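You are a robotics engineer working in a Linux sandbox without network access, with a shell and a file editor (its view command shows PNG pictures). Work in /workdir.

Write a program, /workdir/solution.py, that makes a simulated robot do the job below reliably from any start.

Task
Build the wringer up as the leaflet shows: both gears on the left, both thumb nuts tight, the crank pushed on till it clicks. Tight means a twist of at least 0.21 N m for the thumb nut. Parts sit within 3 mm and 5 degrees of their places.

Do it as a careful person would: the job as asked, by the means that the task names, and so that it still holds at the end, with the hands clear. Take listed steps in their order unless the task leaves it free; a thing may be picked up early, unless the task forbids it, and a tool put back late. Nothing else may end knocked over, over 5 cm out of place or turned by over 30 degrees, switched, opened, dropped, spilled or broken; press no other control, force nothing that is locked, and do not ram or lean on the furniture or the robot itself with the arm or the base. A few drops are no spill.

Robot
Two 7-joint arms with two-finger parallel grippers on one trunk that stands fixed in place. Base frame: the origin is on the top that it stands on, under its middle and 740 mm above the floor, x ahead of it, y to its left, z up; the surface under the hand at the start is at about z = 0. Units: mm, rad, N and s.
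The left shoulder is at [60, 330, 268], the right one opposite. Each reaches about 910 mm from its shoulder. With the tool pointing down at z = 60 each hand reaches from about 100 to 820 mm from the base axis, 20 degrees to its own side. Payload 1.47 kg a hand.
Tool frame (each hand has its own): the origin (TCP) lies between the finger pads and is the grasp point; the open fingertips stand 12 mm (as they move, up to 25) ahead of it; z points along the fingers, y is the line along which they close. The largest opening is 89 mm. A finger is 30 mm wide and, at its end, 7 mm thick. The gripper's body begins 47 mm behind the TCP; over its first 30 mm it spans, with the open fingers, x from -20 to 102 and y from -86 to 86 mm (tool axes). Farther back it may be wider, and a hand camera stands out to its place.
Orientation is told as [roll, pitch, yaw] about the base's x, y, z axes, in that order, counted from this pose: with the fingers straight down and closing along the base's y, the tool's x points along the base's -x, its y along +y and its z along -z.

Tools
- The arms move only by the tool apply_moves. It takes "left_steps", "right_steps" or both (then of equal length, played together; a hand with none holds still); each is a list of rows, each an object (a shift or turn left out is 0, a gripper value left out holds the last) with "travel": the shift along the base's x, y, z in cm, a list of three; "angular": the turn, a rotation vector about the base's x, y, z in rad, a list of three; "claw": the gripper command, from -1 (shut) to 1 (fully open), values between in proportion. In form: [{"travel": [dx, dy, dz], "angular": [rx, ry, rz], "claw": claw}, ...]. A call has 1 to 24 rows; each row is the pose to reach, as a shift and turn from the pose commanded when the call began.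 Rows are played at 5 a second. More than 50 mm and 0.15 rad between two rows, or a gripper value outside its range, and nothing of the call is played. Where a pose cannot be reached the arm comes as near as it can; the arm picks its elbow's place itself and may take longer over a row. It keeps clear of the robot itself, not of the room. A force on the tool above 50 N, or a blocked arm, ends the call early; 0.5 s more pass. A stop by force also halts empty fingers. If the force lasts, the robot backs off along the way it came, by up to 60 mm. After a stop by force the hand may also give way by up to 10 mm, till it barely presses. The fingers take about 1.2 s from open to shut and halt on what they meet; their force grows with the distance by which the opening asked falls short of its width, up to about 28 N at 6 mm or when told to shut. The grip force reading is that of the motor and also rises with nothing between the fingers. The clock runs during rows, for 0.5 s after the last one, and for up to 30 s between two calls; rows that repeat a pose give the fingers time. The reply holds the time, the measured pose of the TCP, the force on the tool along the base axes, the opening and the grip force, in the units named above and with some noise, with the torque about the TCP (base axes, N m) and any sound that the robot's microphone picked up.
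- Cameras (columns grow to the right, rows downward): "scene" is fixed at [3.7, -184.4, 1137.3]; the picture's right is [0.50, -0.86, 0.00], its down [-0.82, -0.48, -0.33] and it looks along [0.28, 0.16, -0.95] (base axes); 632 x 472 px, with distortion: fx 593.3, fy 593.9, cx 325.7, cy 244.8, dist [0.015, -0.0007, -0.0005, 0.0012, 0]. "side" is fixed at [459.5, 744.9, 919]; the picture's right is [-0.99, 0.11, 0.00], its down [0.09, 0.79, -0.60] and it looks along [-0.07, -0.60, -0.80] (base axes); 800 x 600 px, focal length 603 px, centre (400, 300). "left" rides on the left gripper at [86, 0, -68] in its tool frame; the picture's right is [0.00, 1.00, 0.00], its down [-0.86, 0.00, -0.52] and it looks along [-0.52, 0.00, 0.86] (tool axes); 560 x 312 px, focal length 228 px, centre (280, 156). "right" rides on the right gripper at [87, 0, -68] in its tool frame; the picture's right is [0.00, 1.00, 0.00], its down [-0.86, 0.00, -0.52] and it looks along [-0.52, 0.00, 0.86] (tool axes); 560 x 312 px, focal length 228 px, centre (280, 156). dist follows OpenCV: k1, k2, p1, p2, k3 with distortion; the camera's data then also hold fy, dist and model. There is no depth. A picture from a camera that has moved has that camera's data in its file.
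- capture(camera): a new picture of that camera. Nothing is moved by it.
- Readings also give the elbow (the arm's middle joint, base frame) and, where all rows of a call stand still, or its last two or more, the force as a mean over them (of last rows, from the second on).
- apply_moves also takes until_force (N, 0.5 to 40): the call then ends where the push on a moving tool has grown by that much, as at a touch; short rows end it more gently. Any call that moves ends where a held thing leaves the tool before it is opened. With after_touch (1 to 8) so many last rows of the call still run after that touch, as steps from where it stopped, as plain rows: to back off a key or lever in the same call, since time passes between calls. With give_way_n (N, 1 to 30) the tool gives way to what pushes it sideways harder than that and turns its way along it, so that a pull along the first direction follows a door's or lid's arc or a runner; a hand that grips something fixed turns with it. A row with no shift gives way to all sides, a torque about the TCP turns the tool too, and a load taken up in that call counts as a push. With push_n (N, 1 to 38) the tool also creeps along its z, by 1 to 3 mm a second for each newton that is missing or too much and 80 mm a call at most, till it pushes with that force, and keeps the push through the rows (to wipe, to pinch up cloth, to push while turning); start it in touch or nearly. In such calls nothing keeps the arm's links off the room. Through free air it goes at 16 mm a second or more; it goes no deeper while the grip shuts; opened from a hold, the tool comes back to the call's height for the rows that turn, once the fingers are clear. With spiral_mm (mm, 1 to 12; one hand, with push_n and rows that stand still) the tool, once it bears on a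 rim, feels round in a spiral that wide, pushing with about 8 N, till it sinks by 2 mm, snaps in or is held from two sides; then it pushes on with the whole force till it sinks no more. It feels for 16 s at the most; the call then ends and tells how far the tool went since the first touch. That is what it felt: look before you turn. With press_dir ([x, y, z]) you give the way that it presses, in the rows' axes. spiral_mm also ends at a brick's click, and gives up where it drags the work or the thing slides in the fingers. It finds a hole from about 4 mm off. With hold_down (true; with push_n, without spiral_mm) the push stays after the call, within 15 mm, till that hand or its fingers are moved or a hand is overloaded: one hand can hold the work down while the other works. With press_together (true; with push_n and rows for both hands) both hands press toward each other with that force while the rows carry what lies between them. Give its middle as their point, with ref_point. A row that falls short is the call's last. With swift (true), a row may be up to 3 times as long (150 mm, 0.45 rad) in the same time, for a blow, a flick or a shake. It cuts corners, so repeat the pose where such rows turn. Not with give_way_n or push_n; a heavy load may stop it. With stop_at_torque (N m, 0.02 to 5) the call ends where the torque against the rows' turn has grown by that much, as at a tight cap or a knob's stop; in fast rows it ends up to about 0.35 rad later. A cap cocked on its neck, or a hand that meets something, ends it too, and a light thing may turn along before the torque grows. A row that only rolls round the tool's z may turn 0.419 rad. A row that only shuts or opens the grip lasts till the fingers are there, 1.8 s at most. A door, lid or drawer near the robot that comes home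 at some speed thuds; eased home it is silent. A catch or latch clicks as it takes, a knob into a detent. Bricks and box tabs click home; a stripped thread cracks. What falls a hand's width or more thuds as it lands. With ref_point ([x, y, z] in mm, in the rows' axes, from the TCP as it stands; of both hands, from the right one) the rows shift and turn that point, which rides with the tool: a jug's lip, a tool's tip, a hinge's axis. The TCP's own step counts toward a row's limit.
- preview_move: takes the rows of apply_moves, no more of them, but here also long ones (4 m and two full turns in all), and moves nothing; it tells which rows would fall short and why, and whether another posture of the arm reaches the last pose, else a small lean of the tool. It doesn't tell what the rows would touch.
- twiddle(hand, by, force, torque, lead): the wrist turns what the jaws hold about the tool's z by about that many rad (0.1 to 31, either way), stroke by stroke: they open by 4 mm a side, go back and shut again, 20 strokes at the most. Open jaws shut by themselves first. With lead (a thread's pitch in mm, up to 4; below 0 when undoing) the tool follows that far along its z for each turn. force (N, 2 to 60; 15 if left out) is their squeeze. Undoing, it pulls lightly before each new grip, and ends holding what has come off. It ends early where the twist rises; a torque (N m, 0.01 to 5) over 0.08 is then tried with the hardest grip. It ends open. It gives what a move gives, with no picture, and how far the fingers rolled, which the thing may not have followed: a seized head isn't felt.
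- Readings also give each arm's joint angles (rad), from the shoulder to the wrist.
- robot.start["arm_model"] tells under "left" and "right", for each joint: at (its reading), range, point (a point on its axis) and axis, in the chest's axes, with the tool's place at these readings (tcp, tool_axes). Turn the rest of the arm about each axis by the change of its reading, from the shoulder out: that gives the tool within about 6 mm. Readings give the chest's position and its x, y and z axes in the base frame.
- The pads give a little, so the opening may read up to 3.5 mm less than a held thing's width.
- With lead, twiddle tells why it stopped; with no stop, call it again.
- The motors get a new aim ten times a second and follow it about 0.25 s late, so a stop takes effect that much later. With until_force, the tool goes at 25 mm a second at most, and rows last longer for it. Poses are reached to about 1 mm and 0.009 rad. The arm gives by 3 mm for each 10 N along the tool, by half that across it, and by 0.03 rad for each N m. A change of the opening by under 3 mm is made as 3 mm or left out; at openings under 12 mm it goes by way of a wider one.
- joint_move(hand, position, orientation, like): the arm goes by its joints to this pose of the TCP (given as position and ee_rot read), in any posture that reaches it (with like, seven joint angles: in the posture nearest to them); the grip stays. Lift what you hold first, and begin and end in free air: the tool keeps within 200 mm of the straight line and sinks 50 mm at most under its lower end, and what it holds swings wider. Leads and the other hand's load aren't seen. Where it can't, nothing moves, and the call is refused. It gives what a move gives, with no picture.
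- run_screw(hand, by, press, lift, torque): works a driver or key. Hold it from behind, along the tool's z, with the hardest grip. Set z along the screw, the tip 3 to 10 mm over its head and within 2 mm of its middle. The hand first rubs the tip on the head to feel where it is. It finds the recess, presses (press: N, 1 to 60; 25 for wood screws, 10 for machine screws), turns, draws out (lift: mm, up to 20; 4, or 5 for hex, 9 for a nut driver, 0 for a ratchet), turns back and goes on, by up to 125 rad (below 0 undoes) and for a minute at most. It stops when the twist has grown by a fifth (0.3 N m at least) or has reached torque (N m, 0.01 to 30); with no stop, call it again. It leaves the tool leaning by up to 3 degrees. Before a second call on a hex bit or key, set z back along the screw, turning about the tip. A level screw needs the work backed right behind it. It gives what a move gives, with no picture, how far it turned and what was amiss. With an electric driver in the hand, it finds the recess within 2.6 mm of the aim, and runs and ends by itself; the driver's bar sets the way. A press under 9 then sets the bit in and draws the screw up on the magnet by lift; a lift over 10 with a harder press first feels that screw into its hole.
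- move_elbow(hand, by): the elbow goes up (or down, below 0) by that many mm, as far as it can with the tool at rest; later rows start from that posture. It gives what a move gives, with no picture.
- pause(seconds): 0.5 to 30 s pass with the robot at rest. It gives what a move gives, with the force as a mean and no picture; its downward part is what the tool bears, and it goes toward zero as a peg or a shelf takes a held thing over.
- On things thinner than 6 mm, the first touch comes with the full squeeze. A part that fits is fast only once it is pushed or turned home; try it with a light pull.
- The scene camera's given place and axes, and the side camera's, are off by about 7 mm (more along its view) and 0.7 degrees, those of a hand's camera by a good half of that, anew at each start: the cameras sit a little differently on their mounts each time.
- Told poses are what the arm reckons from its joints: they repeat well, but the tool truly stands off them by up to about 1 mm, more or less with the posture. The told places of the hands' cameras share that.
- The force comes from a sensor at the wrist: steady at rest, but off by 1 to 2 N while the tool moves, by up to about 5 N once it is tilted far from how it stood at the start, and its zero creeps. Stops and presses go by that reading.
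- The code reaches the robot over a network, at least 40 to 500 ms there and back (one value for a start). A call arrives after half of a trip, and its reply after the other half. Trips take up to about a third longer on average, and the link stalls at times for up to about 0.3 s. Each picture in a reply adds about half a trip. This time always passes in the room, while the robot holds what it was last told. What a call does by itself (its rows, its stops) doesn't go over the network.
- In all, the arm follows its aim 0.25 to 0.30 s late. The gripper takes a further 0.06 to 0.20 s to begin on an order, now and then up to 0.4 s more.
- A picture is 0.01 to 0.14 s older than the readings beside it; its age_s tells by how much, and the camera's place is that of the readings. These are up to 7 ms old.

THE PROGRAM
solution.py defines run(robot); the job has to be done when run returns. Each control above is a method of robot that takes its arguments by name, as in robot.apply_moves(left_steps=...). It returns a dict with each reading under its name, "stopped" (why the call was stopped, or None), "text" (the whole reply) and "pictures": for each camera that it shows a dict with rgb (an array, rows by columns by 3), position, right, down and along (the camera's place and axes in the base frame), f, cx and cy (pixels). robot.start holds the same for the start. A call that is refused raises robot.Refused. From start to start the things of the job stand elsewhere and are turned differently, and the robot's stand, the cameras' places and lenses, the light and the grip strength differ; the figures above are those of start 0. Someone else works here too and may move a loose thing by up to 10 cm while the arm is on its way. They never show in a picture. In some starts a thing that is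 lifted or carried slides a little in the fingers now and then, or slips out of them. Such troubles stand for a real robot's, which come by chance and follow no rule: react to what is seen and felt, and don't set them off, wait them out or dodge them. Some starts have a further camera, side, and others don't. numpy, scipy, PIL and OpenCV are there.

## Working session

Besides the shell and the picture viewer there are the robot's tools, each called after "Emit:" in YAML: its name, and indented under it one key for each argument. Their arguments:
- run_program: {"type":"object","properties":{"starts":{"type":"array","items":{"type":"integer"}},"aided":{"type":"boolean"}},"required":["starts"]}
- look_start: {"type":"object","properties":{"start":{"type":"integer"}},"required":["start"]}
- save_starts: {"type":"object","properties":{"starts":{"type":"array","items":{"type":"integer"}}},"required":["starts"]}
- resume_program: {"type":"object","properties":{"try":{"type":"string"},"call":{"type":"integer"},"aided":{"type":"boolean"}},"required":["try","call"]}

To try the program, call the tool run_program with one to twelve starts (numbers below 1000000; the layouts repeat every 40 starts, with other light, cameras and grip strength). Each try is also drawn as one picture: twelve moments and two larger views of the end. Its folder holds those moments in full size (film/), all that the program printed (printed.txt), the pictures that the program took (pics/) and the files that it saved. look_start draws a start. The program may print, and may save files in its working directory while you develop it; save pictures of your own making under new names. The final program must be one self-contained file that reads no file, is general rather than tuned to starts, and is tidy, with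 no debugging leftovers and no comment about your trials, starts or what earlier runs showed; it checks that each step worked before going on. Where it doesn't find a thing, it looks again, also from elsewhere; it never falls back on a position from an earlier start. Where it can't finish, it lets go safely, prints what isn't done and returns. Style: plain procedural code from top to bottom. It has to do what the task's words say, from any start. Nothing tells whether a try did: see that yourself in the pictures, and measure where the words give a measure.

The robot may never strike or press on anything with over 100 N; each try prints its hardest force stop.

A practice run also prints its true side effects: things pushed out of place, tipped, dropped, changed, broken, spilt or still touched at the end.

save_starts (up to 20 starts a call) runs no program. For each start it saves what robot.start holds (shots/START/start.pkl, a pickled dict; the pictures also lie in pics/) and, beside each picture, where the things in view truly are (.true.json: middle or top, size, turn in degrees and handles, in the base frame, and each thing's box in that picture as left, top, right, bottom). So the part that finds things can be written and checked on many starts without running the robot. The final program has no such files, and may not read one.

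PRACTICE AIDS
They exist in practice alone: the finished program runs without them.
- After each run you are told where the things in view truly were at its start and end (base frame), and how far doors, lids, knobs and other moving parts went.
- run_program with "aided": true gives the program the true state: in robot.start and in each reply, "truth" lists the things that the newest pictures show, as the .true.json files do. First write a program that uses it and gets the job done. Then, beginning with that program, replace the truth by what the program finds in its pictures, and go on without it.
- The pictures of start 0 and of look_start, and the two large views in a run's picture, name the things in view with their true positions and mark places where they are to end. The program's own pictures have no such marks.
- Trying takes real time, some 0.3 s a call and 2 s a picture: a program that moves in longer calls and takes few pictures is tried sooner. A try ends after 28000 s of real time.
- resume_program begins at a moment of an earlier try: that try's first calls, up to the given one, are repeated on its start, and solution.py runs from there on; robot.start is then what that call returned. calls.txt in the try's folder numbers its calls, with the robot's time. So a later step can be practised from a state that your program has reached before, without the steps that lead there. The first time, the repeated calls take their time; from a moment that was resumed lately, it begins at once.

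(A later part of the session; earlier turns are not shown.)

```bash
cd /workdir && cat src/40_see.py
```

```text
# ---------------------------------------------------------------- pictures

# Hue and its leeway in degrees, and the saturation from which a colour counts, against the table's grey.
COLOURS = {GREEN: (135, 36, 0.22), BRASS: (36, 16, 0.36), BLUE: (222, 24, 0.34), RED: (5, 11, 0.45),
           ORANGE: (19, 8, 0.5), TAN: (31, 9, 0.36), CREAM: (44, 22, 0.12)}
OPPONENTS = np.array([[0.25, 0.25, 0.25], [1.2, -1.2, 0], [0.5, 0.5, -1]], np.float32).T


def told_camera(picture):
    return pose(picture["position"], squared_up([picture["right"], picture["down"], picture["along"]]))


def outlook(hand, joints=None):
    """Where a hand's camera is, now or at other joints, and what of the robot stands before it."""
    stance = {side: joints_of(side) for side in HANDS}
    tools, widths = {side: tool_of(side) for side in HANDS}, {side: opening_of(side) for side in HANDS}
    if joints is not None:
        stance[hand], tools[hand], widths[hand] = joints, tool_poses(world.arms[hand], joints[None])[0], WIDE_OPEN
    arms = [placed_balls(side, stance[side][None], np.zeros((0, 4))) for side in HANDS]
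    return Record(hand=hand, tool=tools[hand], camera=tools[hand] @ world.lenses[hand] @ world.mounts[hand],
                  **world.optics[hand],
                  screens=[Record(shape=gripper(round(widths[side]), side != hand), pose=tools[side])
                           for side in HANDS],
                  balls=np.vstack([np.column_stack([points[0], radii]) for points, radii in arms]))


def make_view(hand, picture):
    """The outlook with its picture, whose colours are set against the table's grey."""
    rgb = cv2.GaussianBlur(picture["rgb"].astype(np.float32), (0, 0), 0.7) + 2
    level = rgb.mean(2)
    grey = (np.abs(np.log(rgb / level[..., None])).max(2) < 0.16) & (level > 60) & (rgb.max(2) < 245)
    if grey.sum() > 500:
        rgb = rgb / np.median(rgb[grey & (level >= np.median(level[grey]))], 0)
    else:
        rgb = rgb / np.percentile(level, 80)
    view = outlook(hand)
    view.told = told_camera(picture)
    view.camera = view.told @ world.mounts[hand]
    view.hsv, view.opponent, view.likeness = cv2.cvtColor(np.float32(rgb), cv2.COLOR_RGB2HSV), rgb @ OPPONENTS, {}
    view.glare = np.clip(level / 25 - 7.9, 0, 1) * np.clip(view.hsv[..., 2] * 8 - 9, 0, 1)
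    return view


def snap(*hands):
    act("pause", seconds=0.5)
    return [make_view(hand, world.robot.capture(camera=hand)["pictures"][hand]) for hand in hands]


def likeness(view, tint):
    """From 0 to 1, how well each pixel suits a tint."""
    if tint not in view.likeness:
        hue, saturation, value = view.hsv.transpose(2, 0, 1)
        if tint in COLOURS:
            wanted, leeway, least = COLOURS[tint]
            off = ((hue - wanted + 180) % 360 - 180) / leeway
            suits = np.exp(-off ** 4) * np.clip(saturation / least * 1.4 - 0.8, 0, 1) * np.clip(value * 14 - 0.8, 0, 1)
        else:
            suits = np.clip(value * 5 - 0.8, 0, 1)
        if tint in (BRASS, RED, TAN, CREAM):
            suits = np.maximum(suits, view.glare)
        if tint in (STEEL, CREAM, WHITE):
            suits = suits * np.clip(5 - saturation * 10, 0, 1)
        view.likeness[tint] = (np.clip(2 - value * 3, 0, 1) if tint == DARK else suits).astype(np.float32)
    return view.likeness[tint]


def project(view, points):
    local = carry(invert(view.camera), points)
    depth = np.maximum(local[..., 2], 1e-3)
    return local[..., :2] / depth[..., None] * view.focal + view.centre, depth


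def on_level(view, pixels, height):
    """Where the rays through these pixels come down to a height."""
    rays = np.column_stack([(pixels - view.centre) / view.focal, np.ones(len(pixels))]) @ view.camera[:3, :3].T
    eye = view.camera[:3, 3]
    return eye + rays * ((eye[2] - height) / np.maximum(-rays[:, 2], 1e-3))[:, None]


def sample(image, pixels):
    return map_coordinates(image, [pixels[..., 1], pixels[..., 0]], order=1, mode="nearest")


def in_sight(view, points, things, rim=4):
    """Which points lie in the picture with neither the robot nor one of the things before them."""
    pixels, depth = project(view, points)
    seen = (depth > 25) & (pixels > rim).all(1) & (pixels < view.size - 1 - rim).all(1)
    eye = view.camera[:3, 3]
    for grow, group in ((0.8, view.screens), (-0.2, things)):
        for thing in group:
            back = invert(thing.pose)
            seen[seen] = ~blocked(thing.shape, carry(back, eye), carry(back, points[seen]), grow)
    rays, centres = points[seen] - eye, view.balls[:, :3] - eye
    length = np.linalg.norm(rays, axis=1, keepdims=True)
    along = np.clip(rays @ centres.T / length, 0, length)
    seen[seen] = ((centres ** 2).sum(1) - along * (2 * rays @ centres.T / length - along)
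                  > (view.balls[:, 3] + 4) ** 2).all(1)
    return seen


# ---------------------------------------------------------------- fitting solids to edges

def visible_edges(view, thing, others, spacing=2.5):
    """Points along the edges of a thing that the view shows, with their normals in the picture."""
    shape, eye = thing.shape, carry(invert(thing.pose), view.camera[:3, 3])
    rows = np.vstack([creases(shape), limbs(shape, eye)])
    pixel = np.linalg.norm(rows[:, :3] - eye, axis=1) / view.focal
    rows = rows[np.diff(np.floor(np.cumsum(np.minimum(EDGE_STEP / pixel / spacing, 1))), prepend=0) > 0]
    rows = rows[in_sight(view, carry(thing.pose, rows[:, :3]), [thing, *others])]
    rays = rows[:, :3] - eye
    across = np.cross(unit(rays), rows[:, 3:6])
    weight = np.linalg.norm(across, axis=1)
    across = unit(across * np.sign((across * rows[:, 6:9]).sum(1, keepdims=True)))
    pixel = np.linalg.norm(rays, axis=1, keepdims=True) / view.focal
    contour, near_contour = (~blocked(shape, eye, eye + 3 * (rays + across * step), 0) for step in (0.3, 3 * pixel))
    use = (contour | ~near_contour) & (weight > 0.25)
    points = carry(thing.pose, rows[use, :3])
    pixels, depth = project(view, points)
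    along = unit(project(view, points + 0.1 * rows[use, 3:6] @ thing.pose[:3, :3].T)[0] - pixels)
    normal = along[:, ::-1] * [1, -1]
    outward = project(view, points + 0.1 * across[use] @ thing.pose[:3, :3].T)[0] - pixels
    normal *= np.sign((normal * outward).sum(1, keepdims=True))
    slope = np.column_stack([normal * view.focal, -(normal * (pixels - view.centre)).sum(1)]) / depth[:, None]
    return Record(points=points, pixels=pixels, normal=normal, slope=slope @ view.camera[:3, :3].T,
                  tint=rows[use, 9].astype(int), contour=contour[use],
                  weight=weight[use] * np.where(contour[use], 1, 0.5) * np.clip(EDGE_STEP / pixel[use, 0] / 2, 1, 2))


def edge_profiles(view, edges, reach):
    """For steps along each normal: where exactly an edge peaks there, and how much it looks like the thing's."""
    steps = np.arange(-reach - 2, reach + 2.1, 0.5)
    pixels = edges.pixels[:, None] + steps[:, None] * edges.normal[:, None]
    colour = np.stack([sample(view.opponent[..., channel], pixels) for channel in range(3)], 2)
    suits = np.zeros(pixels.shape[:2])
    for tint in set(edges.tint):
        suits[edges.tint == tint] = sample(likeness(view, tint), pixels[edges.tint == tint])
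    change = np.linalg.norm(colour[:, 4:-2] - colour[:, 2:-4], axis=2)
    before, here, after = change[:, :-2], change[:, 1:-1], change[:, 2:]
    inner, outer = suits[:, :-8], suits[:, 8:]
    lone = (edges.contour & (edges.tint != WHITE) & (edges.tint != STEEL))[:, None]
    strength = here / np.clip(colour[:, 4:-4, 0] + 0.3, 0.5, 1)
    strength = np.clip(strength / 0.08 - 0.2, 0, 1) * (0.7 + 0.3 * np.minimum(strength / 0.25, 1))
    merit = (here >= before) & (here > after)
    merit = merit * strength * np.minimum(1.3 * inner, 1) * (1 - 0.6 * outer * lone)
    return steps[4:-4] + 0.25 * (before - after) / np.minimum(before - 2 * here + after, -1e-6), merit


def twist_rows(edges, pivot):
    """How far each edge point moves in the picture for a shift and a turn in the pivot's axes."""
    axes = pivot[:3, :3]
    return np.hstack([edges.slope @ axes, np.cross(edges.points - pivot[:3, 3], edges.slope) @ axes])


def leeway(mm, degrees):
    return np.concatenate([np.broadcast_to(mm, 3), np.radians(np.broadcast_to(degrees, 3))])


def fit(views, thing, spread, reaches, pivot=None, anchors=(), others=(), view_spread=(0.05, 0.01),
        mount_spread=(0.01, 0.005)):
    """Moves a thing, the hands and their cameras, each within its spread, till the edges suit the pictures.

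    spread holds in the pivot's axes. The anchors stand still and lend their edges; the others only hide.
    A thing in a hand goes with that hand's view. Gives the thing's pose, the share of its outline that
    the pictures bear out, its uncertainty and the corrections of the cameras' mounts.
    """
    pivot = pose(middle(thing)) if pivot is None else pivot
    spreads = np.concatenate([spread] + [leeway(*mount_spread)] * 2 + [leeway(*view_spread)] * len(views))
    change = np.zeros((len(spreads) // 6, 6))
    links = [[(3 + index, view.tool), (1 + HANDS.index(view.hand), view.camera)] for index, view in enumerate(views)]
    own_links = [link[0] for link, view in zip(links, views) if view.hand == getattr(thing, "hand", None)][-1:]
    own_links.append((0, pivot))

    def moved(start, chain):
        for block, about in chain[::-1]:
            start = nudge(about, change[block]) @ invert(about) @ start
        return start

    for reach in reaches:
        now = Record(shape=thing.shape, pose=moved(thing.pose, own_links))
        rows, found, merit, weight, outline = [], [], [], [], []
        for view, chain in zip(views, links):
            view = Record(**{**vars(view), "camera": moved(view.camera, chain)})
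            for subject in (now, *anchors):
                edges = visible_edges(view, subject, [one for one in (now, *anchors, *others) if one is not subject],
                                      2.5 if subject is now else 5)
                block_rows = np.zeros((len(edges.points), *change.shape))
                for sign, (block, about) in [(-1, link) for link in chain] + [(1, link) for link in own_links]:
                    if sign < 0 or subject is now:
                        block_rows[:, block] += sign * twist_rows(edges, about)
                places, merits = edge_profiles(view, edges, reach)
                rows.append(block_rows.reshape(-1, len(spreads)))
                found.append(places)
                merit.append(merits)
                weight.append(edges.weight * np.where(edges.tint == STEEL, 0.4, 1))
                outline.append(edges.contour * np.where(edges.tint == thing.shape.tint[0], 1, 0.5) * (subject is now))
        rows, found, merit, weight, outline = map(np.concatenate, (rows, found, merit, weight, outline))
        step, every = np.zeros(len(spreads)), np.arange(len(rows))
        for width in reach * np.array([0.6, 0.5, 0.4, 0.3]):
            scores = merit * np.exp(-0.5 * ((found - (rows @ step)[:, None]) / width) ** 2)
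            best = scores.argmax(1)
            weighted = rows.T * (weight * scores[every, best] / max(width, 0.8) ** 2)
            information = weighted @ rows + np.diag(spreads ** -2.0)
            step = np.linalg.solve(information, weighted @ found[every, best] - change.ravel() / spreads ** 2)
        change += step.reshape(-1, 6)
    borne = (merit * (np.abs(found - (rows @ step)[:, None]) < 1.2)).max(1, initial=0)
    return Record(pose=moved(thing.pose, own_links), support=np.minimum(borne / 0.5, 1) @ outline / (outline.sum() + 2),
                  seen=outline.sum(), doubt=np.sqrt(np.diag(np.linalg.inv(information))[:6]),
                  mounts={hand: nudge(np.eye(4), change[1 + index]) for index, hand in enumerate(HANDS)})


# ---------------------------------------------------------------- finding things

def rested(kind, down, height=0):
    """The pose of a kind that lies with this direction down, its middle over the origin."""
    axis = np.cross(down, -Z)
    tilt = turn(unit(axis) if axis.any() else Y, np.degrees(np.arccos(np.clip(down @ -Z, -1, 1))))
    points = carry(tilt, hulls(kind.shape).reshape(-1, 3))
    centre = carry(tilt, (kind.shape.low + kind.shape.high) / 2)
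    return shift(-centre[0], -centre[1], height - points[:, 2].min()) @ tilt


def open_ground(view, things, within=950):
    """The pixels that show the table's level with nothing known before it."""
    columns, lines = np.meshgrid(*(np.arange(1.5, size, 4) for size in view.size))
    points = on_level(view, np.column_stack([columns.ravel(), lines.ravel()]), 11)
    free = in_sight(view, points, things, 0) & (np.linalg.norm(points - view.camera[:3, 3], axis=1) < within)
    return cv2.resize(free.reshape(lines.shape).astype(np.float32), tuple(view.size)) > 0.99


def brightness(view, tint):
    """A picture in which things of a tint stand out as bright."""
    if tint in (WHITE, CREAM):
        pale = np.log(view.hsv[..., 2] + 0.15) * 2.5 + likeness(view, CREAM) * 0.3
        return pale - 2 * (1 - likeness(view, WHITE))
    return likeness(view, tint)


def outline_match(view, kind, free, place, lies, slide):
    """Slides each way to lie over the level around a place; gives for each the best score and its pose.

    The score is the share of the outline that lies on a step up to the kind's colour.
    """
    eye, size = view.camera[:3, 3], np.linalg.norm(kind.shape.high - kind.shape.low)
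    cell = max(project(view, place)[1] / view.focal * 0.8, size / 90)
    pieces = hulls(kind.shape)[kind.shape.tint == kind.tint]
    outlines = []
    for lie in lies:
        rays = carry(shift(*place[:2]) @ lie, pieces) - eye
        outlines.append((eye + rays * (place[2] - eye[2]) / np.minimum(rays[..., 2:], -20) - place)[..., :2] / cell)
    half, margin = int(min(np.abs(outlines).max(), 120)) + 2, int(slide / cell) + 1
    grid = np.arange(-half - margin, half + margin + 1) * cell
    pixels = project(view, place + np.stack([*np.meshgrid(grid, grid), np.zeros((len(grid),) * 2)], 2))[0]
    pixels = pixels.astype(np.float32)
    flat = cv2.remap(brightness(view, kind.tint), pixels, None, cv2.INTER_LINEAR, borderMode=cv2.BORDER_REPLICATE)
    known = cv2.remap(free.astype(np.float32), pixels, None, cv2.INTER_LINEAR)
    down, right = np.gradient(cv2.GaussianBlur(flat, (0, 0), 0.8))
    scale = known / np.maximum(np.hypot(down, right), 0.14)
    flux = -np.gradient(down * scale, axis=0) - np.gradient(right * scale, axis=1)
    filled = (np.clip(flat, 0, 1) - 1) * known if kind.tint in COLOURS and kind.tint != CREAM else 0 * flat
    results = []
    for lie, outline in zip(lies, outlines):
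        stencil = np.zeros((2 * half + 1,) * 2, np.uint8)
        for piece in outline:
            cv2.fillConvexPoly(stencil, cv2.convexHull(np.round((piece + half) * 16).astype(np.int32)), 1, shift=4)
        stencil = cv2.GaussianBlur(stencil.astype(np.float32), (0, 0), 0.6)
        length = np.hypot(*np.gradient(stencil)).sum() + 1
        scores = cv2.matchTemplate(flux / length + filled / (stencil.sum() + 1), stencil, cv2.TM_CCORR)
        line, column = np.unravel_index(scores.argmax(), scores.shape)
        results.append((float(scores.max()), shift(*place[:2] + (np.array([column, line]) - margin) * cell) @ lie))
    return results


def detect(view, kind, free, near, lie, angles, slide):
    """The best score and pose of a thing of this kind that lies so near a place."""
    found = shift(*near[:2]) @ lie
    for turns, reach in ((angles, slide), ((-6, -3, 0, 3, 6) if len(angles) > 1 else (0,), 8)):
        place = middle(Record(shape=kind.shape, pose=found))
        lies = [turn(Z, angle) @ shift(*-place[:2]) @ found for angle in turns]
        score, found = max(outline_match(view, kind, free, place, lies, reach), key=lambda one: one[0])
    return score, found


def search_upright(views, kind, xs, ys):
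    """Tries a large thing at each place of a grid, facing the robot, and fits it where its edges step most."""
    rows = creases(kind.shape)
    rows = rows[rows[:, 9] == kind.tint]
    rows = rows[::len(rows) // 90]
    pairs = np.stack([rows[:, :3] - 7 * rows[:, 6:9], rows[:, :3] + 7 * rows[:, 6:9]])
    grid = np.array([(x, y, 0) for x in xs for y in ys], np.float32)
    images = [np.pad(np.where(open_ground(view, [], 1e9), brightness(view, kind.tint), np.nan), 1,
                     constant_values=np.nan) for view in views]
    best = -np.inf, None
    for angle in range(-12, 13, 3):
        lie, total = turn(Z, angle) @ rested(kind, kind.rests[0]), 0
        for view, image in zip(views, images):
            pixels = project(view, carry(lie, pairs)[:, :, None] + grid)[0]
            pixels = np.clip(pixels + 1.5, 0, view.size + 1).astype(int)
            inner, outer = image[pixels[..., 1], pixels[..., 0]]
            total = total + np.nansum(np.clip(inner - outer, -0.5, 0.5), 0)
        best = max(best, (total.max(), pose(grid[total.argmax()]) @ lie), key=lambda one: one[0])
    return fit(views, Record(shape=kind.shape, pose=best[1]), leeway((10, 10, 1), (0.2, 0.2, 3)), (6, 4, 3, 2),
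               mount_spread=(2, 0.3))


def plan_look(target, reach, span, aside_of):
    """Plans for a steep, clear view of the ground within span of the target, well aside of some cameras."""
    ground = target + span * np.array([X, Y, -X, -Y, 0 * X])
    plans = []
    for farther, dip in ((1, 80), (1, 62), (1.3, 80), (1, 48), (1.3, 60), (1.6, 72), (1.5, 42)):
        for plan in aims("left", target, [(reach * farther, dip)]) + aims("right", target, [(reach * farther, dip)]):
            view = outlook(plan.hand, plan.track[0])
            view.screens = [view.screens[HANDS.index(plan.hand)]]
            if all(unit(target - camera[:3, 3]) @ view.camera[:3, 2] < 0.86 for camera in aside_of):
                plan.hidden = 1 - in_sight(view, ground, tall_things()).mean()
                plan.cost += 4 * plan.hidden + farther - dip / 40
                plans.append(plan)
        if any(plan.hidden == 0 for plan in plans):
            break
    return sorted(plans, key=effort)
```

```bash
cd /workdir && cat src/45_map.py src/50_hold.py
```

```text
# ---------------------------------------------------------------- the map of the table

def new_part(kind, place=None):
    return Record(kind=kind, shape=kind.shape, pose=place, hand=None, sure=False, fitted=False, support=0)


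def is_large(kind):
    return np.max(kind.shape.high - kind.shape.low) > 60


def heading_of(matrix):
    return np.degrees(np.arctan2(-matrix[0, 1], matrix[1, 1]))


def tall_things(without=None):
    return [thing for thing in obstacles(without) if thing.shape.high[2] > 45]


def map_cells(height):
    xs, ys = np.arange(0, 800, MAP_CELL), world.frame.pose[1, 3] + np.arange(-WORK_SPAN, WORK_SPAN, MAP_CELL)
    return np.stack(np.broadcast_arrays(xs[:, None], ys, float(height)), 2)


def overhead(views, height):
    """The mean of the views as seen from straight above, sharp at one height, without the known things."""
    points, total, weights = map_cells(height), 0, 1e-9
    for view in views:
        pixels, depth = project(view, points)
        pixels = pixels.astype(np.float32)
        weight = cv2.remap(open_ground(view, obstacles()).astype(np.float32), pixels, None, cv2.INTER_LINEAR)
        weight = (weight * (depth > 50) * (300 / np.maximum(depth, 100)) ** 2)[..., None]
        total = total + weight * cv2.remap(cv2.cvtColor(view.hsv, cv2.COLOR_HSV2RGB), pixels, None, cv2.INTER_LINEAR)
        weights = weights + weight
    return Record(points=points, known=weights[..., 0] > 0.01, likeness={}, glare=0,
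                  hsv=cv2.cvtColor(np.float32(total / weights), cv2.COLOR_RGB2HSV))


def table_top(views):
    """Which cells of the map lie on the table."""
    plan = overhead(views, 0)
    grey = cv2.erode(np.uint8(plan.known & (plan.hsv[..., 1] < 0.3)), np.ones((5, 5), np.uint8))
    outline = max(cv2.findContours(grey, cv2.RETR_EXTERNAL, cv2.CHAIN_APPROX_SIMPLE)[0], key=cv2.contourArea)
    return cv2.fillConvexPoly(0 * grey, cv2.convexHull(outline), 1) > 0


def leads(views, kind):
    """Places where the map shows a patch of a kind's colour and size, the likeliest first."""
    points = carry(rested(kind, kind.rests[0], kind.rack), hulls(kind.shape)[kind.shape.tint == kind.tint])
    extent, large = np.ptp(points, axis=(0, 1))[:2], is_large(kind)
    plan = overhead(views, points[..., 2].mean() if large else 10)
    bright = brightness(plan, kind.tint)
    if kind.tint in (WHITE, CREAM):
        bright = np.clip(bright - np.median(bright[plan.known]), -0.2, 1)
    bright, extent = np.float32(bright * plan.known * world.table), extent if large else np.minimum(extent, 20)
    scores = []
    for angle in range(0, 180, 6 if large else 180):
        core, whole = (cv2.fillConvexPoly(np.zeros((121, 121), np.float32), np.int32(
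            cv2.boxPoints(((60, 60), extent / MAP_CELL + rim, angle)).round()), 1) for rim in (0, 9))
        scores.append(cv2.filter2D(bright, -1, core / core.sum() - 0.7 * (whole - core) / (whole - core).sum()))
    scores, places = np.max(scores, 0), []
    while len(places) < 12 and scores.max() > 0.08:
        places.append(plan.points[np.unravel_index(scores.argmax(), scores.shape)])
        scores[np.linalg.norm(plan.points - places[-1], axis=2) < (40 if large else 26)] = 0
    return places


def showing(views, thing, most=4):
    """The nearest views in which a good part of the thing is in sight."""
    points = carry(thing.pose, balls(thing.shape)[:, :3])
    shares = [in_sight(view, points, tall_things(thing)).mean() for view in views]
    ranges = [apart(view.camera, thing.pose) / max(share, 0.01) for view, share in zip(views, shares)]
    return [views[index] for index in np.argsort(ranges)[:most] if shares[index] > 0.3]


def examine(views, part, reaches=(5, 3, 2), slide=6):
    """Fits a lying part to the views that show it."""
    views, part.support = showing(views, part), 0
    if views:
        loose = part.kind.rack > 0
        upright = pose(middle(part)) @ turn(Z, heading_of(part.pose))
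        spread = leeway((slide, slide, 2 if loose else 0.4), (0.7, 2, 4) if loose else (0.5, 0.5, 10))
        result = fit(views, part, spread, reaches, upright, others=tall_things(part), view_spread=(0.6, 0.08))
        part.pose, part.support = result.pose, result.support


def identify(views, place, kinds):
    """The part, of one of these kinds and lying in any way, that suits the views best near a place."""
    guesses = []
    for view, kind in itertools.product(views, kinds):
        free, slide = open_ground(view, obstacles()), 38 if is_large(kind) else 22
        centre = pose(kind.shape.centre[kind.shape.tint == kind.tint].mean(0))
        for down, height in itertools.product(kind.rests, {kind.rack, 0}):
            angles = np.arange(0, max(kind.turns, 1) if down @ Z < -0.99 else 360, 10)
            score, found = detect(view, kind, free, place, rested(kind, down, height), angles, slide)
            guesses.append((score, new_part(kind, found)))
            if kind.turns == 360:
                about = pose((found @ centre)[:3, 3])
                guesses.append((score, new_part(kind, about @ HALF_TURNS[1] @ invert(about) @ found)))
    parts = [part for _, part in sorted(guesses, key=lambda guess: -guess[0])[:6 * len(views)]]
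    for part in parts:
        examine(views, part)
    return max(parts, key=lambda part: part.support + 0.04 * part.pose[2, 2])


def missing(kinds):
    return [part for part in world.parts if part.kind in kinds and not part.sure]


def claim(found):
    """Enters a sighting in the map, with the rack that it lies on."""
    for part in missing([found.kind])[:1]:
        part.pose, part.support, part.sure = found.pose, found.support, True
        if part.kind.turns == 180 and part.pose[1, 1] < 0:
            part.pose = part.pose @ HALF_TURNS[1]
        level = pose(part.pose[:3, 3]) @ turn(Z, heading_of(part.pose))
        if part.kind.rack and carry(part.pose, corners(part.shape))[:, 2].min() > 7:
            world.racks.append(Record(shape=CRADLE if part.kind in (DRIVEN, TOP) else RACK, pose=level))


def look_closely(place, kinds):
    """Looks at a place, from up to three sides, till it is clear what lies there; gives the views."""
    views = []
    for enough in (0.86, 0.74, 0.62):
        more = view_from(plan_look(place, 280 if is_large(kinds[0]) else 200, 25, [view.camera for view in views]))
        if not more:
            break
        views += more
        found = identify(views, place, kinds)
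        if found.support > enough:
            claim(found)
        if not 0.25 + 0.1 * len(views) < found.support <= enough:
            break
    return views


def follow_leads(views):
    fresh = []
    for kinds in FAMILIES:
        if views and missing(kinds):
            for place in leads(views, kinds[0])[:len(missing(kinds)) + 2]:
                if missing(kinds) and room(place[None], 0, [part for part in world.parts if part.sure]) > 4:
                    fresh += look_closely(place, kinds)
    return fresh


def survey(centre, scatter):
    """Views of the whole table from high above."""
    views = []
    for hand in HANDS:
        side = np.sign(world.arms[hand].shoulder[1])
        for x, y in ((190, 560), (470, 500), (470, 170), (200, 130)):
            target = np.array([x, centre + side * y, 0]) + world.dice.uniform(-1, 1, 3) * [scatter, scatter, 0]
            views += view_from(sorted(aims(hand, target, ((450, 85), (520, 70))), key=effort))
        park(hand)
    return views


def calibrate(views):
    """Looks at the frame from very different sides, to learn how the cameras sit on the hands."""
    for hand in HANDS:
        plans = aims(hand, middle(world.frame), ((290, 55), (300, 85), (380, 45), (480, 35)))
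        chosen = sorted(plans, key=effort)[:1]
        while len(chosen) < min(5, len(plans)):
            chosen.append(max(plans, key=lambda plan: min(
                np.linalg.norm(difference(plan.path[0], other.path[0])[1]) for other in chosen) - 0.5 * plan.cost))
        views += [view for plan in chosen for view in view_from([plan])]
        park(hand)
    result = fit(views, world.frame, leeway((5, 5, 0.6), (0.05, 0.05, 2)), (6, 4, 3, 2, 2), others=[world.leaflet],
                 view_spread=(0.5, 0.08), mount_spread=((3, 3, 6), 0.4))
    world.frame.pose, world.mounts = result.pose, result.mounts
    for view in views:
        view.camera = view.told @ world.mounts[view.hand]


def map_table():
    """Finds the frame, the leaflet and the parts. What lies beyond them is kept clear of, unseen."""
    unknown = Record(shape=solid([box(220, 1200, -1500, 1500, 0, 270, DARK)]), pose=np.eye(4))
    world.fixtures.append(unknown)
    for hand in HANDS:
        park(hand)
    views = []
    for scatter in (0, 80, 120):
        views += survey(0, scatter)
        frame = search_upright(views, FRAME, np.arange(150, 650, 10), np.arange(-600, 600, 10))
        x, y = frame.pose[:2, 3]
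        leaflet = search_upright(views, LEAFLET, x + np.arange(100, 500, 10), y + np.arange(-300, 300, 10))
        if min(frame.support, leaflet.support) > 0.4:
            break
    else:
        raise Setback("the frame and its leaflet were not found")
    world.frame = Record(shape=FRAME.shape, pose=frame.pose)
    world.leaflet = Record(shape=LEAFLET_STAND, pose=shift(*leaflet.pose[:2, 3]) @ turn(Z, heading_of(leaflet.pose)))
    unknown.shape = solid([box(220, 1200, y + side * WORK_SPAN, y + side * 2000, 0, 270, DARK) for side in BOTH])
    world.unknown, world.fixtures = [unknown], [world.fixtures[0], world.frame, world.leaflet]
    calibrate(views)
    world.table = table_top(views)
    world.parts = [new_part(kind) for kind in KINDS for _ in range(kind.count)]
    follow_leads(follow_leads(views))


def find_again(part):
    """Looks for a part where it was last known to be, and then all over the table."""
    for scatter in (None, 40, 80, 120):
        if scatter:
            views = survey(np.clip(world.frame.pose[1, 3], -200, 200), scatter)
        else:
            views = [] if part.pose is None else view_from(plan_look(middle(part) * [1, 1, 0], 360, 110, []))
        follow_leads(views)
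        if part.sure:
            return
    raise Setback(f"the {part.kind.name} was not found")


# ---------------------------------------------------------------- taking and putting down

def way_down(tool):
    """The poses by which the tool comes down to a grasp."""
    way = unit(Z - tool[:3, 2])
    return [pose(way / way[2] * height + 15 * Z) @ tool for height in (70, 25, 0)] + [tool]


def leaning(plan):
    return 0.04 * np.degrees(np.arccos(min(-plan.path[-1][2, 2], 1)))


def reaches(hand, hold, part, lies):
    """The plans that bring the open hand round a part, for each of the poses in which it might lie."""
    things, plans = obstacles(part) + world.racks + world.unknown, []
    for lie in lies:
        for spare, gap, price in ((16, 5, 0), (11, 1.5, 1), (8, 0, 3)):
            path, rows = way_down(lie @ hold.pose), hand_balls(hold.width + spare)
            if hand_fits(path, rows, things, gap):
                plan = posture(hand, path, rows, things, gap)
                if plan:
                    plans.append(Record(**vars(plan) | {"cost": plan.cost + price + leaning(plan) / 2}, hold=hold,
                                        opening=hold.width + spare, lie=lie))
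                    break
    return plans


def fittings(hand, hold, step):
    """The plans that bring a part, so held, to its place in the wringer."""
    plans = []
    for twin in step.kind.twins:
        path = [tool_at(step, twin, invert(hold.pose), stop) for stop in step.stops]
        plan = posture(hand, path, hand_balls(hold.width + 7), obstacles() + world.unknown, 0,
                       spare=1.2 if step.kind is NUT else 0)
        if plan:
            plans.append(Record(**vars(plan) | {"cost": plan.cost + leaning(plan)}, twin=twin))
    return plans


def tool_at(step, twin, grip, stop):
    """Where the tool is when the part in it is so many mm short of its release."""
    return world.frame.pose @ pose(step.way * stop) @ step.release @ twin @ invert(grip)


def best_pair(firsts, seconds):
    """The cost of the two plans that go best together, and those plans; or None."""
    pairs = [(first.cost + second.cost + 0.25 * np.abs(first.track[0] - second.track[0]).max(), first, second)
             for first in firsts for second in seconds]
    return min(pairs, key=lambda pair: pair[0], default=None)


def plan_transfer(part, lie, offers):
    """The best way to take a part that lies so and to fit it with the same grip, or None."""
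    if lie[:3, :3] @ part.kind.ready @ -Z < 0.96:
        return None
    lies = [lie @ twin for twin in part.kind.twins]
    pairs = [best_pair(reaches(hand, hold, part, lies), plans) for hand, hold, plans in offers]
    return min(filter(None, pairs), key=lambda pair: pair[0], default=None)


def go_in(plan):
    """Moves to the start of a plan whose path leads in among things, and notes the way out."""
    go(plan)
    world.way_out[plan.hand] = plan.path


def come_out(hand):
    """Leaves by the way that the hand came in."""
    path, world.way_out[hand] = world.way_out[hand], None
    if path:
        way = unit(path[0][:3, 3] - path[-1][:3, 3])
        left = (path[0][:3, 3] - tool_of(hand)[:3, 3]) @ way
        if left > 30:
            glide(hand, pose(18 * unit(path[-2][:3, 3] - path[-1][:3, 3])) @ world.commanded[hand], 8, guard=25)
        if left > 3:
            glide(hand, pose(way * ((path[0][:3, 3] - tool_of(hand)[:3, 3]) @ way)) @ world.commanded[hand], 14)


def pick_up(part, plan):
    hand, hold, expected = plan.hand, plan.hold, part.pose
    set_opening(hand, plan.opening)
    go_in(plan)
    examine(snap(hand), part, (8, 5, 3, 2))
    if part.support < 0.6 or apart(part.pose, expected) > 8:
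        part.pose, part.sure = expected, False
        raise Setback(f"the {part.kind.name} is not where it was")
    tool = part.pose @ invert(expected) @ plan.path[-1]
    arrived = all(glide(hand, stop, 10, guard=7) for stop in way_down(tool)[1:])
    if not arrived:
        if apart(tool_of(hand), tool) > 3:
            part.sure = False
            raise Setback(f"the fingers met something on their way to the {part.kind.name}")
        glide(hand, shift(z=0.7) @ tool_of(hand))
    set_opening(hand, 0)
    if not hold.width - 4.5 < opening_of(hand) < hold.width + 3:
        part.sure = False
        set_opening(hand, plan.opening)
        raise Setback(f"the {part.kind.name} was not caught")
    world.load[hand], part.hand, part.width = part, hand, opening_of(hand)
    part.grip = shift(z=(tool[:3, 3] - tool_of(hand)[:3, 3]) @ tool[:3, 2]) @ invert(hold.pose)
    come_out(hand)


def put_down(part, plan):
    hand = part.hand
    go_in(plan)
    glide(hand, plan.path[2], 10, guard=6)
    glide(hand, shift(z=-2) @ plan.path[-1], 3, guard=3)
    let_go(part, sure=False)
    set_opening(hand, plan.opening)
    come_out(hand)
    look_closely(middle(part), [part.kind])


def loose_holds(part):
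    """Ways to take a part as it lies, only to move it, the most upright first."""
    for lean, twin, (centre, closing, width) in itertools.product(
            (0, 20, -20, 35, -35, 50, -50, 65, -65), part.kind.twins[:6], part.kind.pinches):
        centre, closing = carry(part.pose @ twin, np.array(centre)), (part.pose @ twin)[:3, :3] @ closing
        if abs(closing[2]) < 0.6:
            level, angle = unit(closing * [1, 1, 0]), np.radians(abs(lean))
            back = np.cross(level, Z) * (-1 if lean < 0 else 1)
            corner = centre * [1, 1, 0] + back * 15.5 * (1 - abs(lean) / 45) + Z * max(centre[2] - 10, 2)
            tips = corner - 15.5 * (np.cos(angle) * back - np.sin(angle) * Z)
            for side in BOTH:
                hold = grasp(tips, side * level, -np.cos(angle) * Z - np.sin(angle) * back, width)
                if hand_fits([hold.pose], hand_balls(width + 11), [part], -0.5):
                    yield Record(pose=invert(part.pose) @ hold.pose, width=width)


def free_lies(part, resting):
    """Poses on the open table, near the part and the frame, for a part that rests so."""
    inner = cv2.erode(np.uint8(world.table), np.ones((41, 41), np.uint8), borderValue=0) > 0
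    spots = map_cells(0)[::14, ::14][inner[::14, ::14]]
    things, rows = obstacles(part) + world.racks + world.unknown, balls(part.shape)
    spots = spots[(room(spots + 30 * Z, 0, things, 45) > 0) & (spots[:, 0] > 150)]
    order = np.linalg.norm(spots - middle(part), axis=1) + np.linalg.norm(spots - middle(world.frame), axis=1)
    for spot, angle in itertools.product(spots[np.argsort(order)[:40]], range(0, 360, 45)):
        lie = pose(spot) @ turn(Z, angle) @ resting
        if room(carry(shift(z=0.6) @ lie, rows[:, :3]), rows[:, 3], things, 25).min() > 0:
            yield lie


def takes(part, holds, lie):
    """Plans to take a part that lies so, by these holds and either hand."""
    return (plan for hold in holds for hand in HANDS for plan in reaches(hand, hold, part, [lie]))


def plan_put(part, holds, resting, serves):
    """The plans to take a part by one of the holds and to put it down, resting so, where that serves; or None."""
    picks = list(itertools.islice(takes(part, holds, part.pose), 10))
    for lie in free_lies(part, resting) if picks else ():
        pairs = (best_pair([pick], reaches(pick.hand, pick.hold, part, [lie])) for pick in picks)
        pair = next(filter(None, pairs), None)
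        if pair and serves(lie):
            return pair[1:]
    return None


def plan_relay(part, offers):
    """The plans to put a part down ready for fitting, or else where it can be turned so next; or None."""
    holds = list(loose_holds(part))
    ready, as_it_lies = rested(part.kind, part.kind.ready), rested(part.kind, -part.pose[2, :3])
    turning = [hold for hold in holds if hand_fits([ready @ hold.pose], hand_balls(hold.width + 8), [], 0)]

    def helps(lie):
        if ready[2, :3] @ as_it_lies[2, :3] > 0.8:
            return plan_transfer(part, lie @ invert(as_it_lies) @ ready, offers)
        return any(takes(part, turning, lie))

    return (plan_put(part, turning, ready, lambda lie: plan_transfer(part, lie, offers))
            or plan_put(part, holds, as_it_lies, helps))


def relay(part, offers):
    """Moves or turns a part that can't be fitted from where it lies."""
    plans = plan_relay(part, offers)
    if plans is None:
        part.sure = False
        raise Setback(f"the {part.kind.name} can't be taken where it lies")
    pick_up(part, plans[0])
    put_down(part, plans[1])
```

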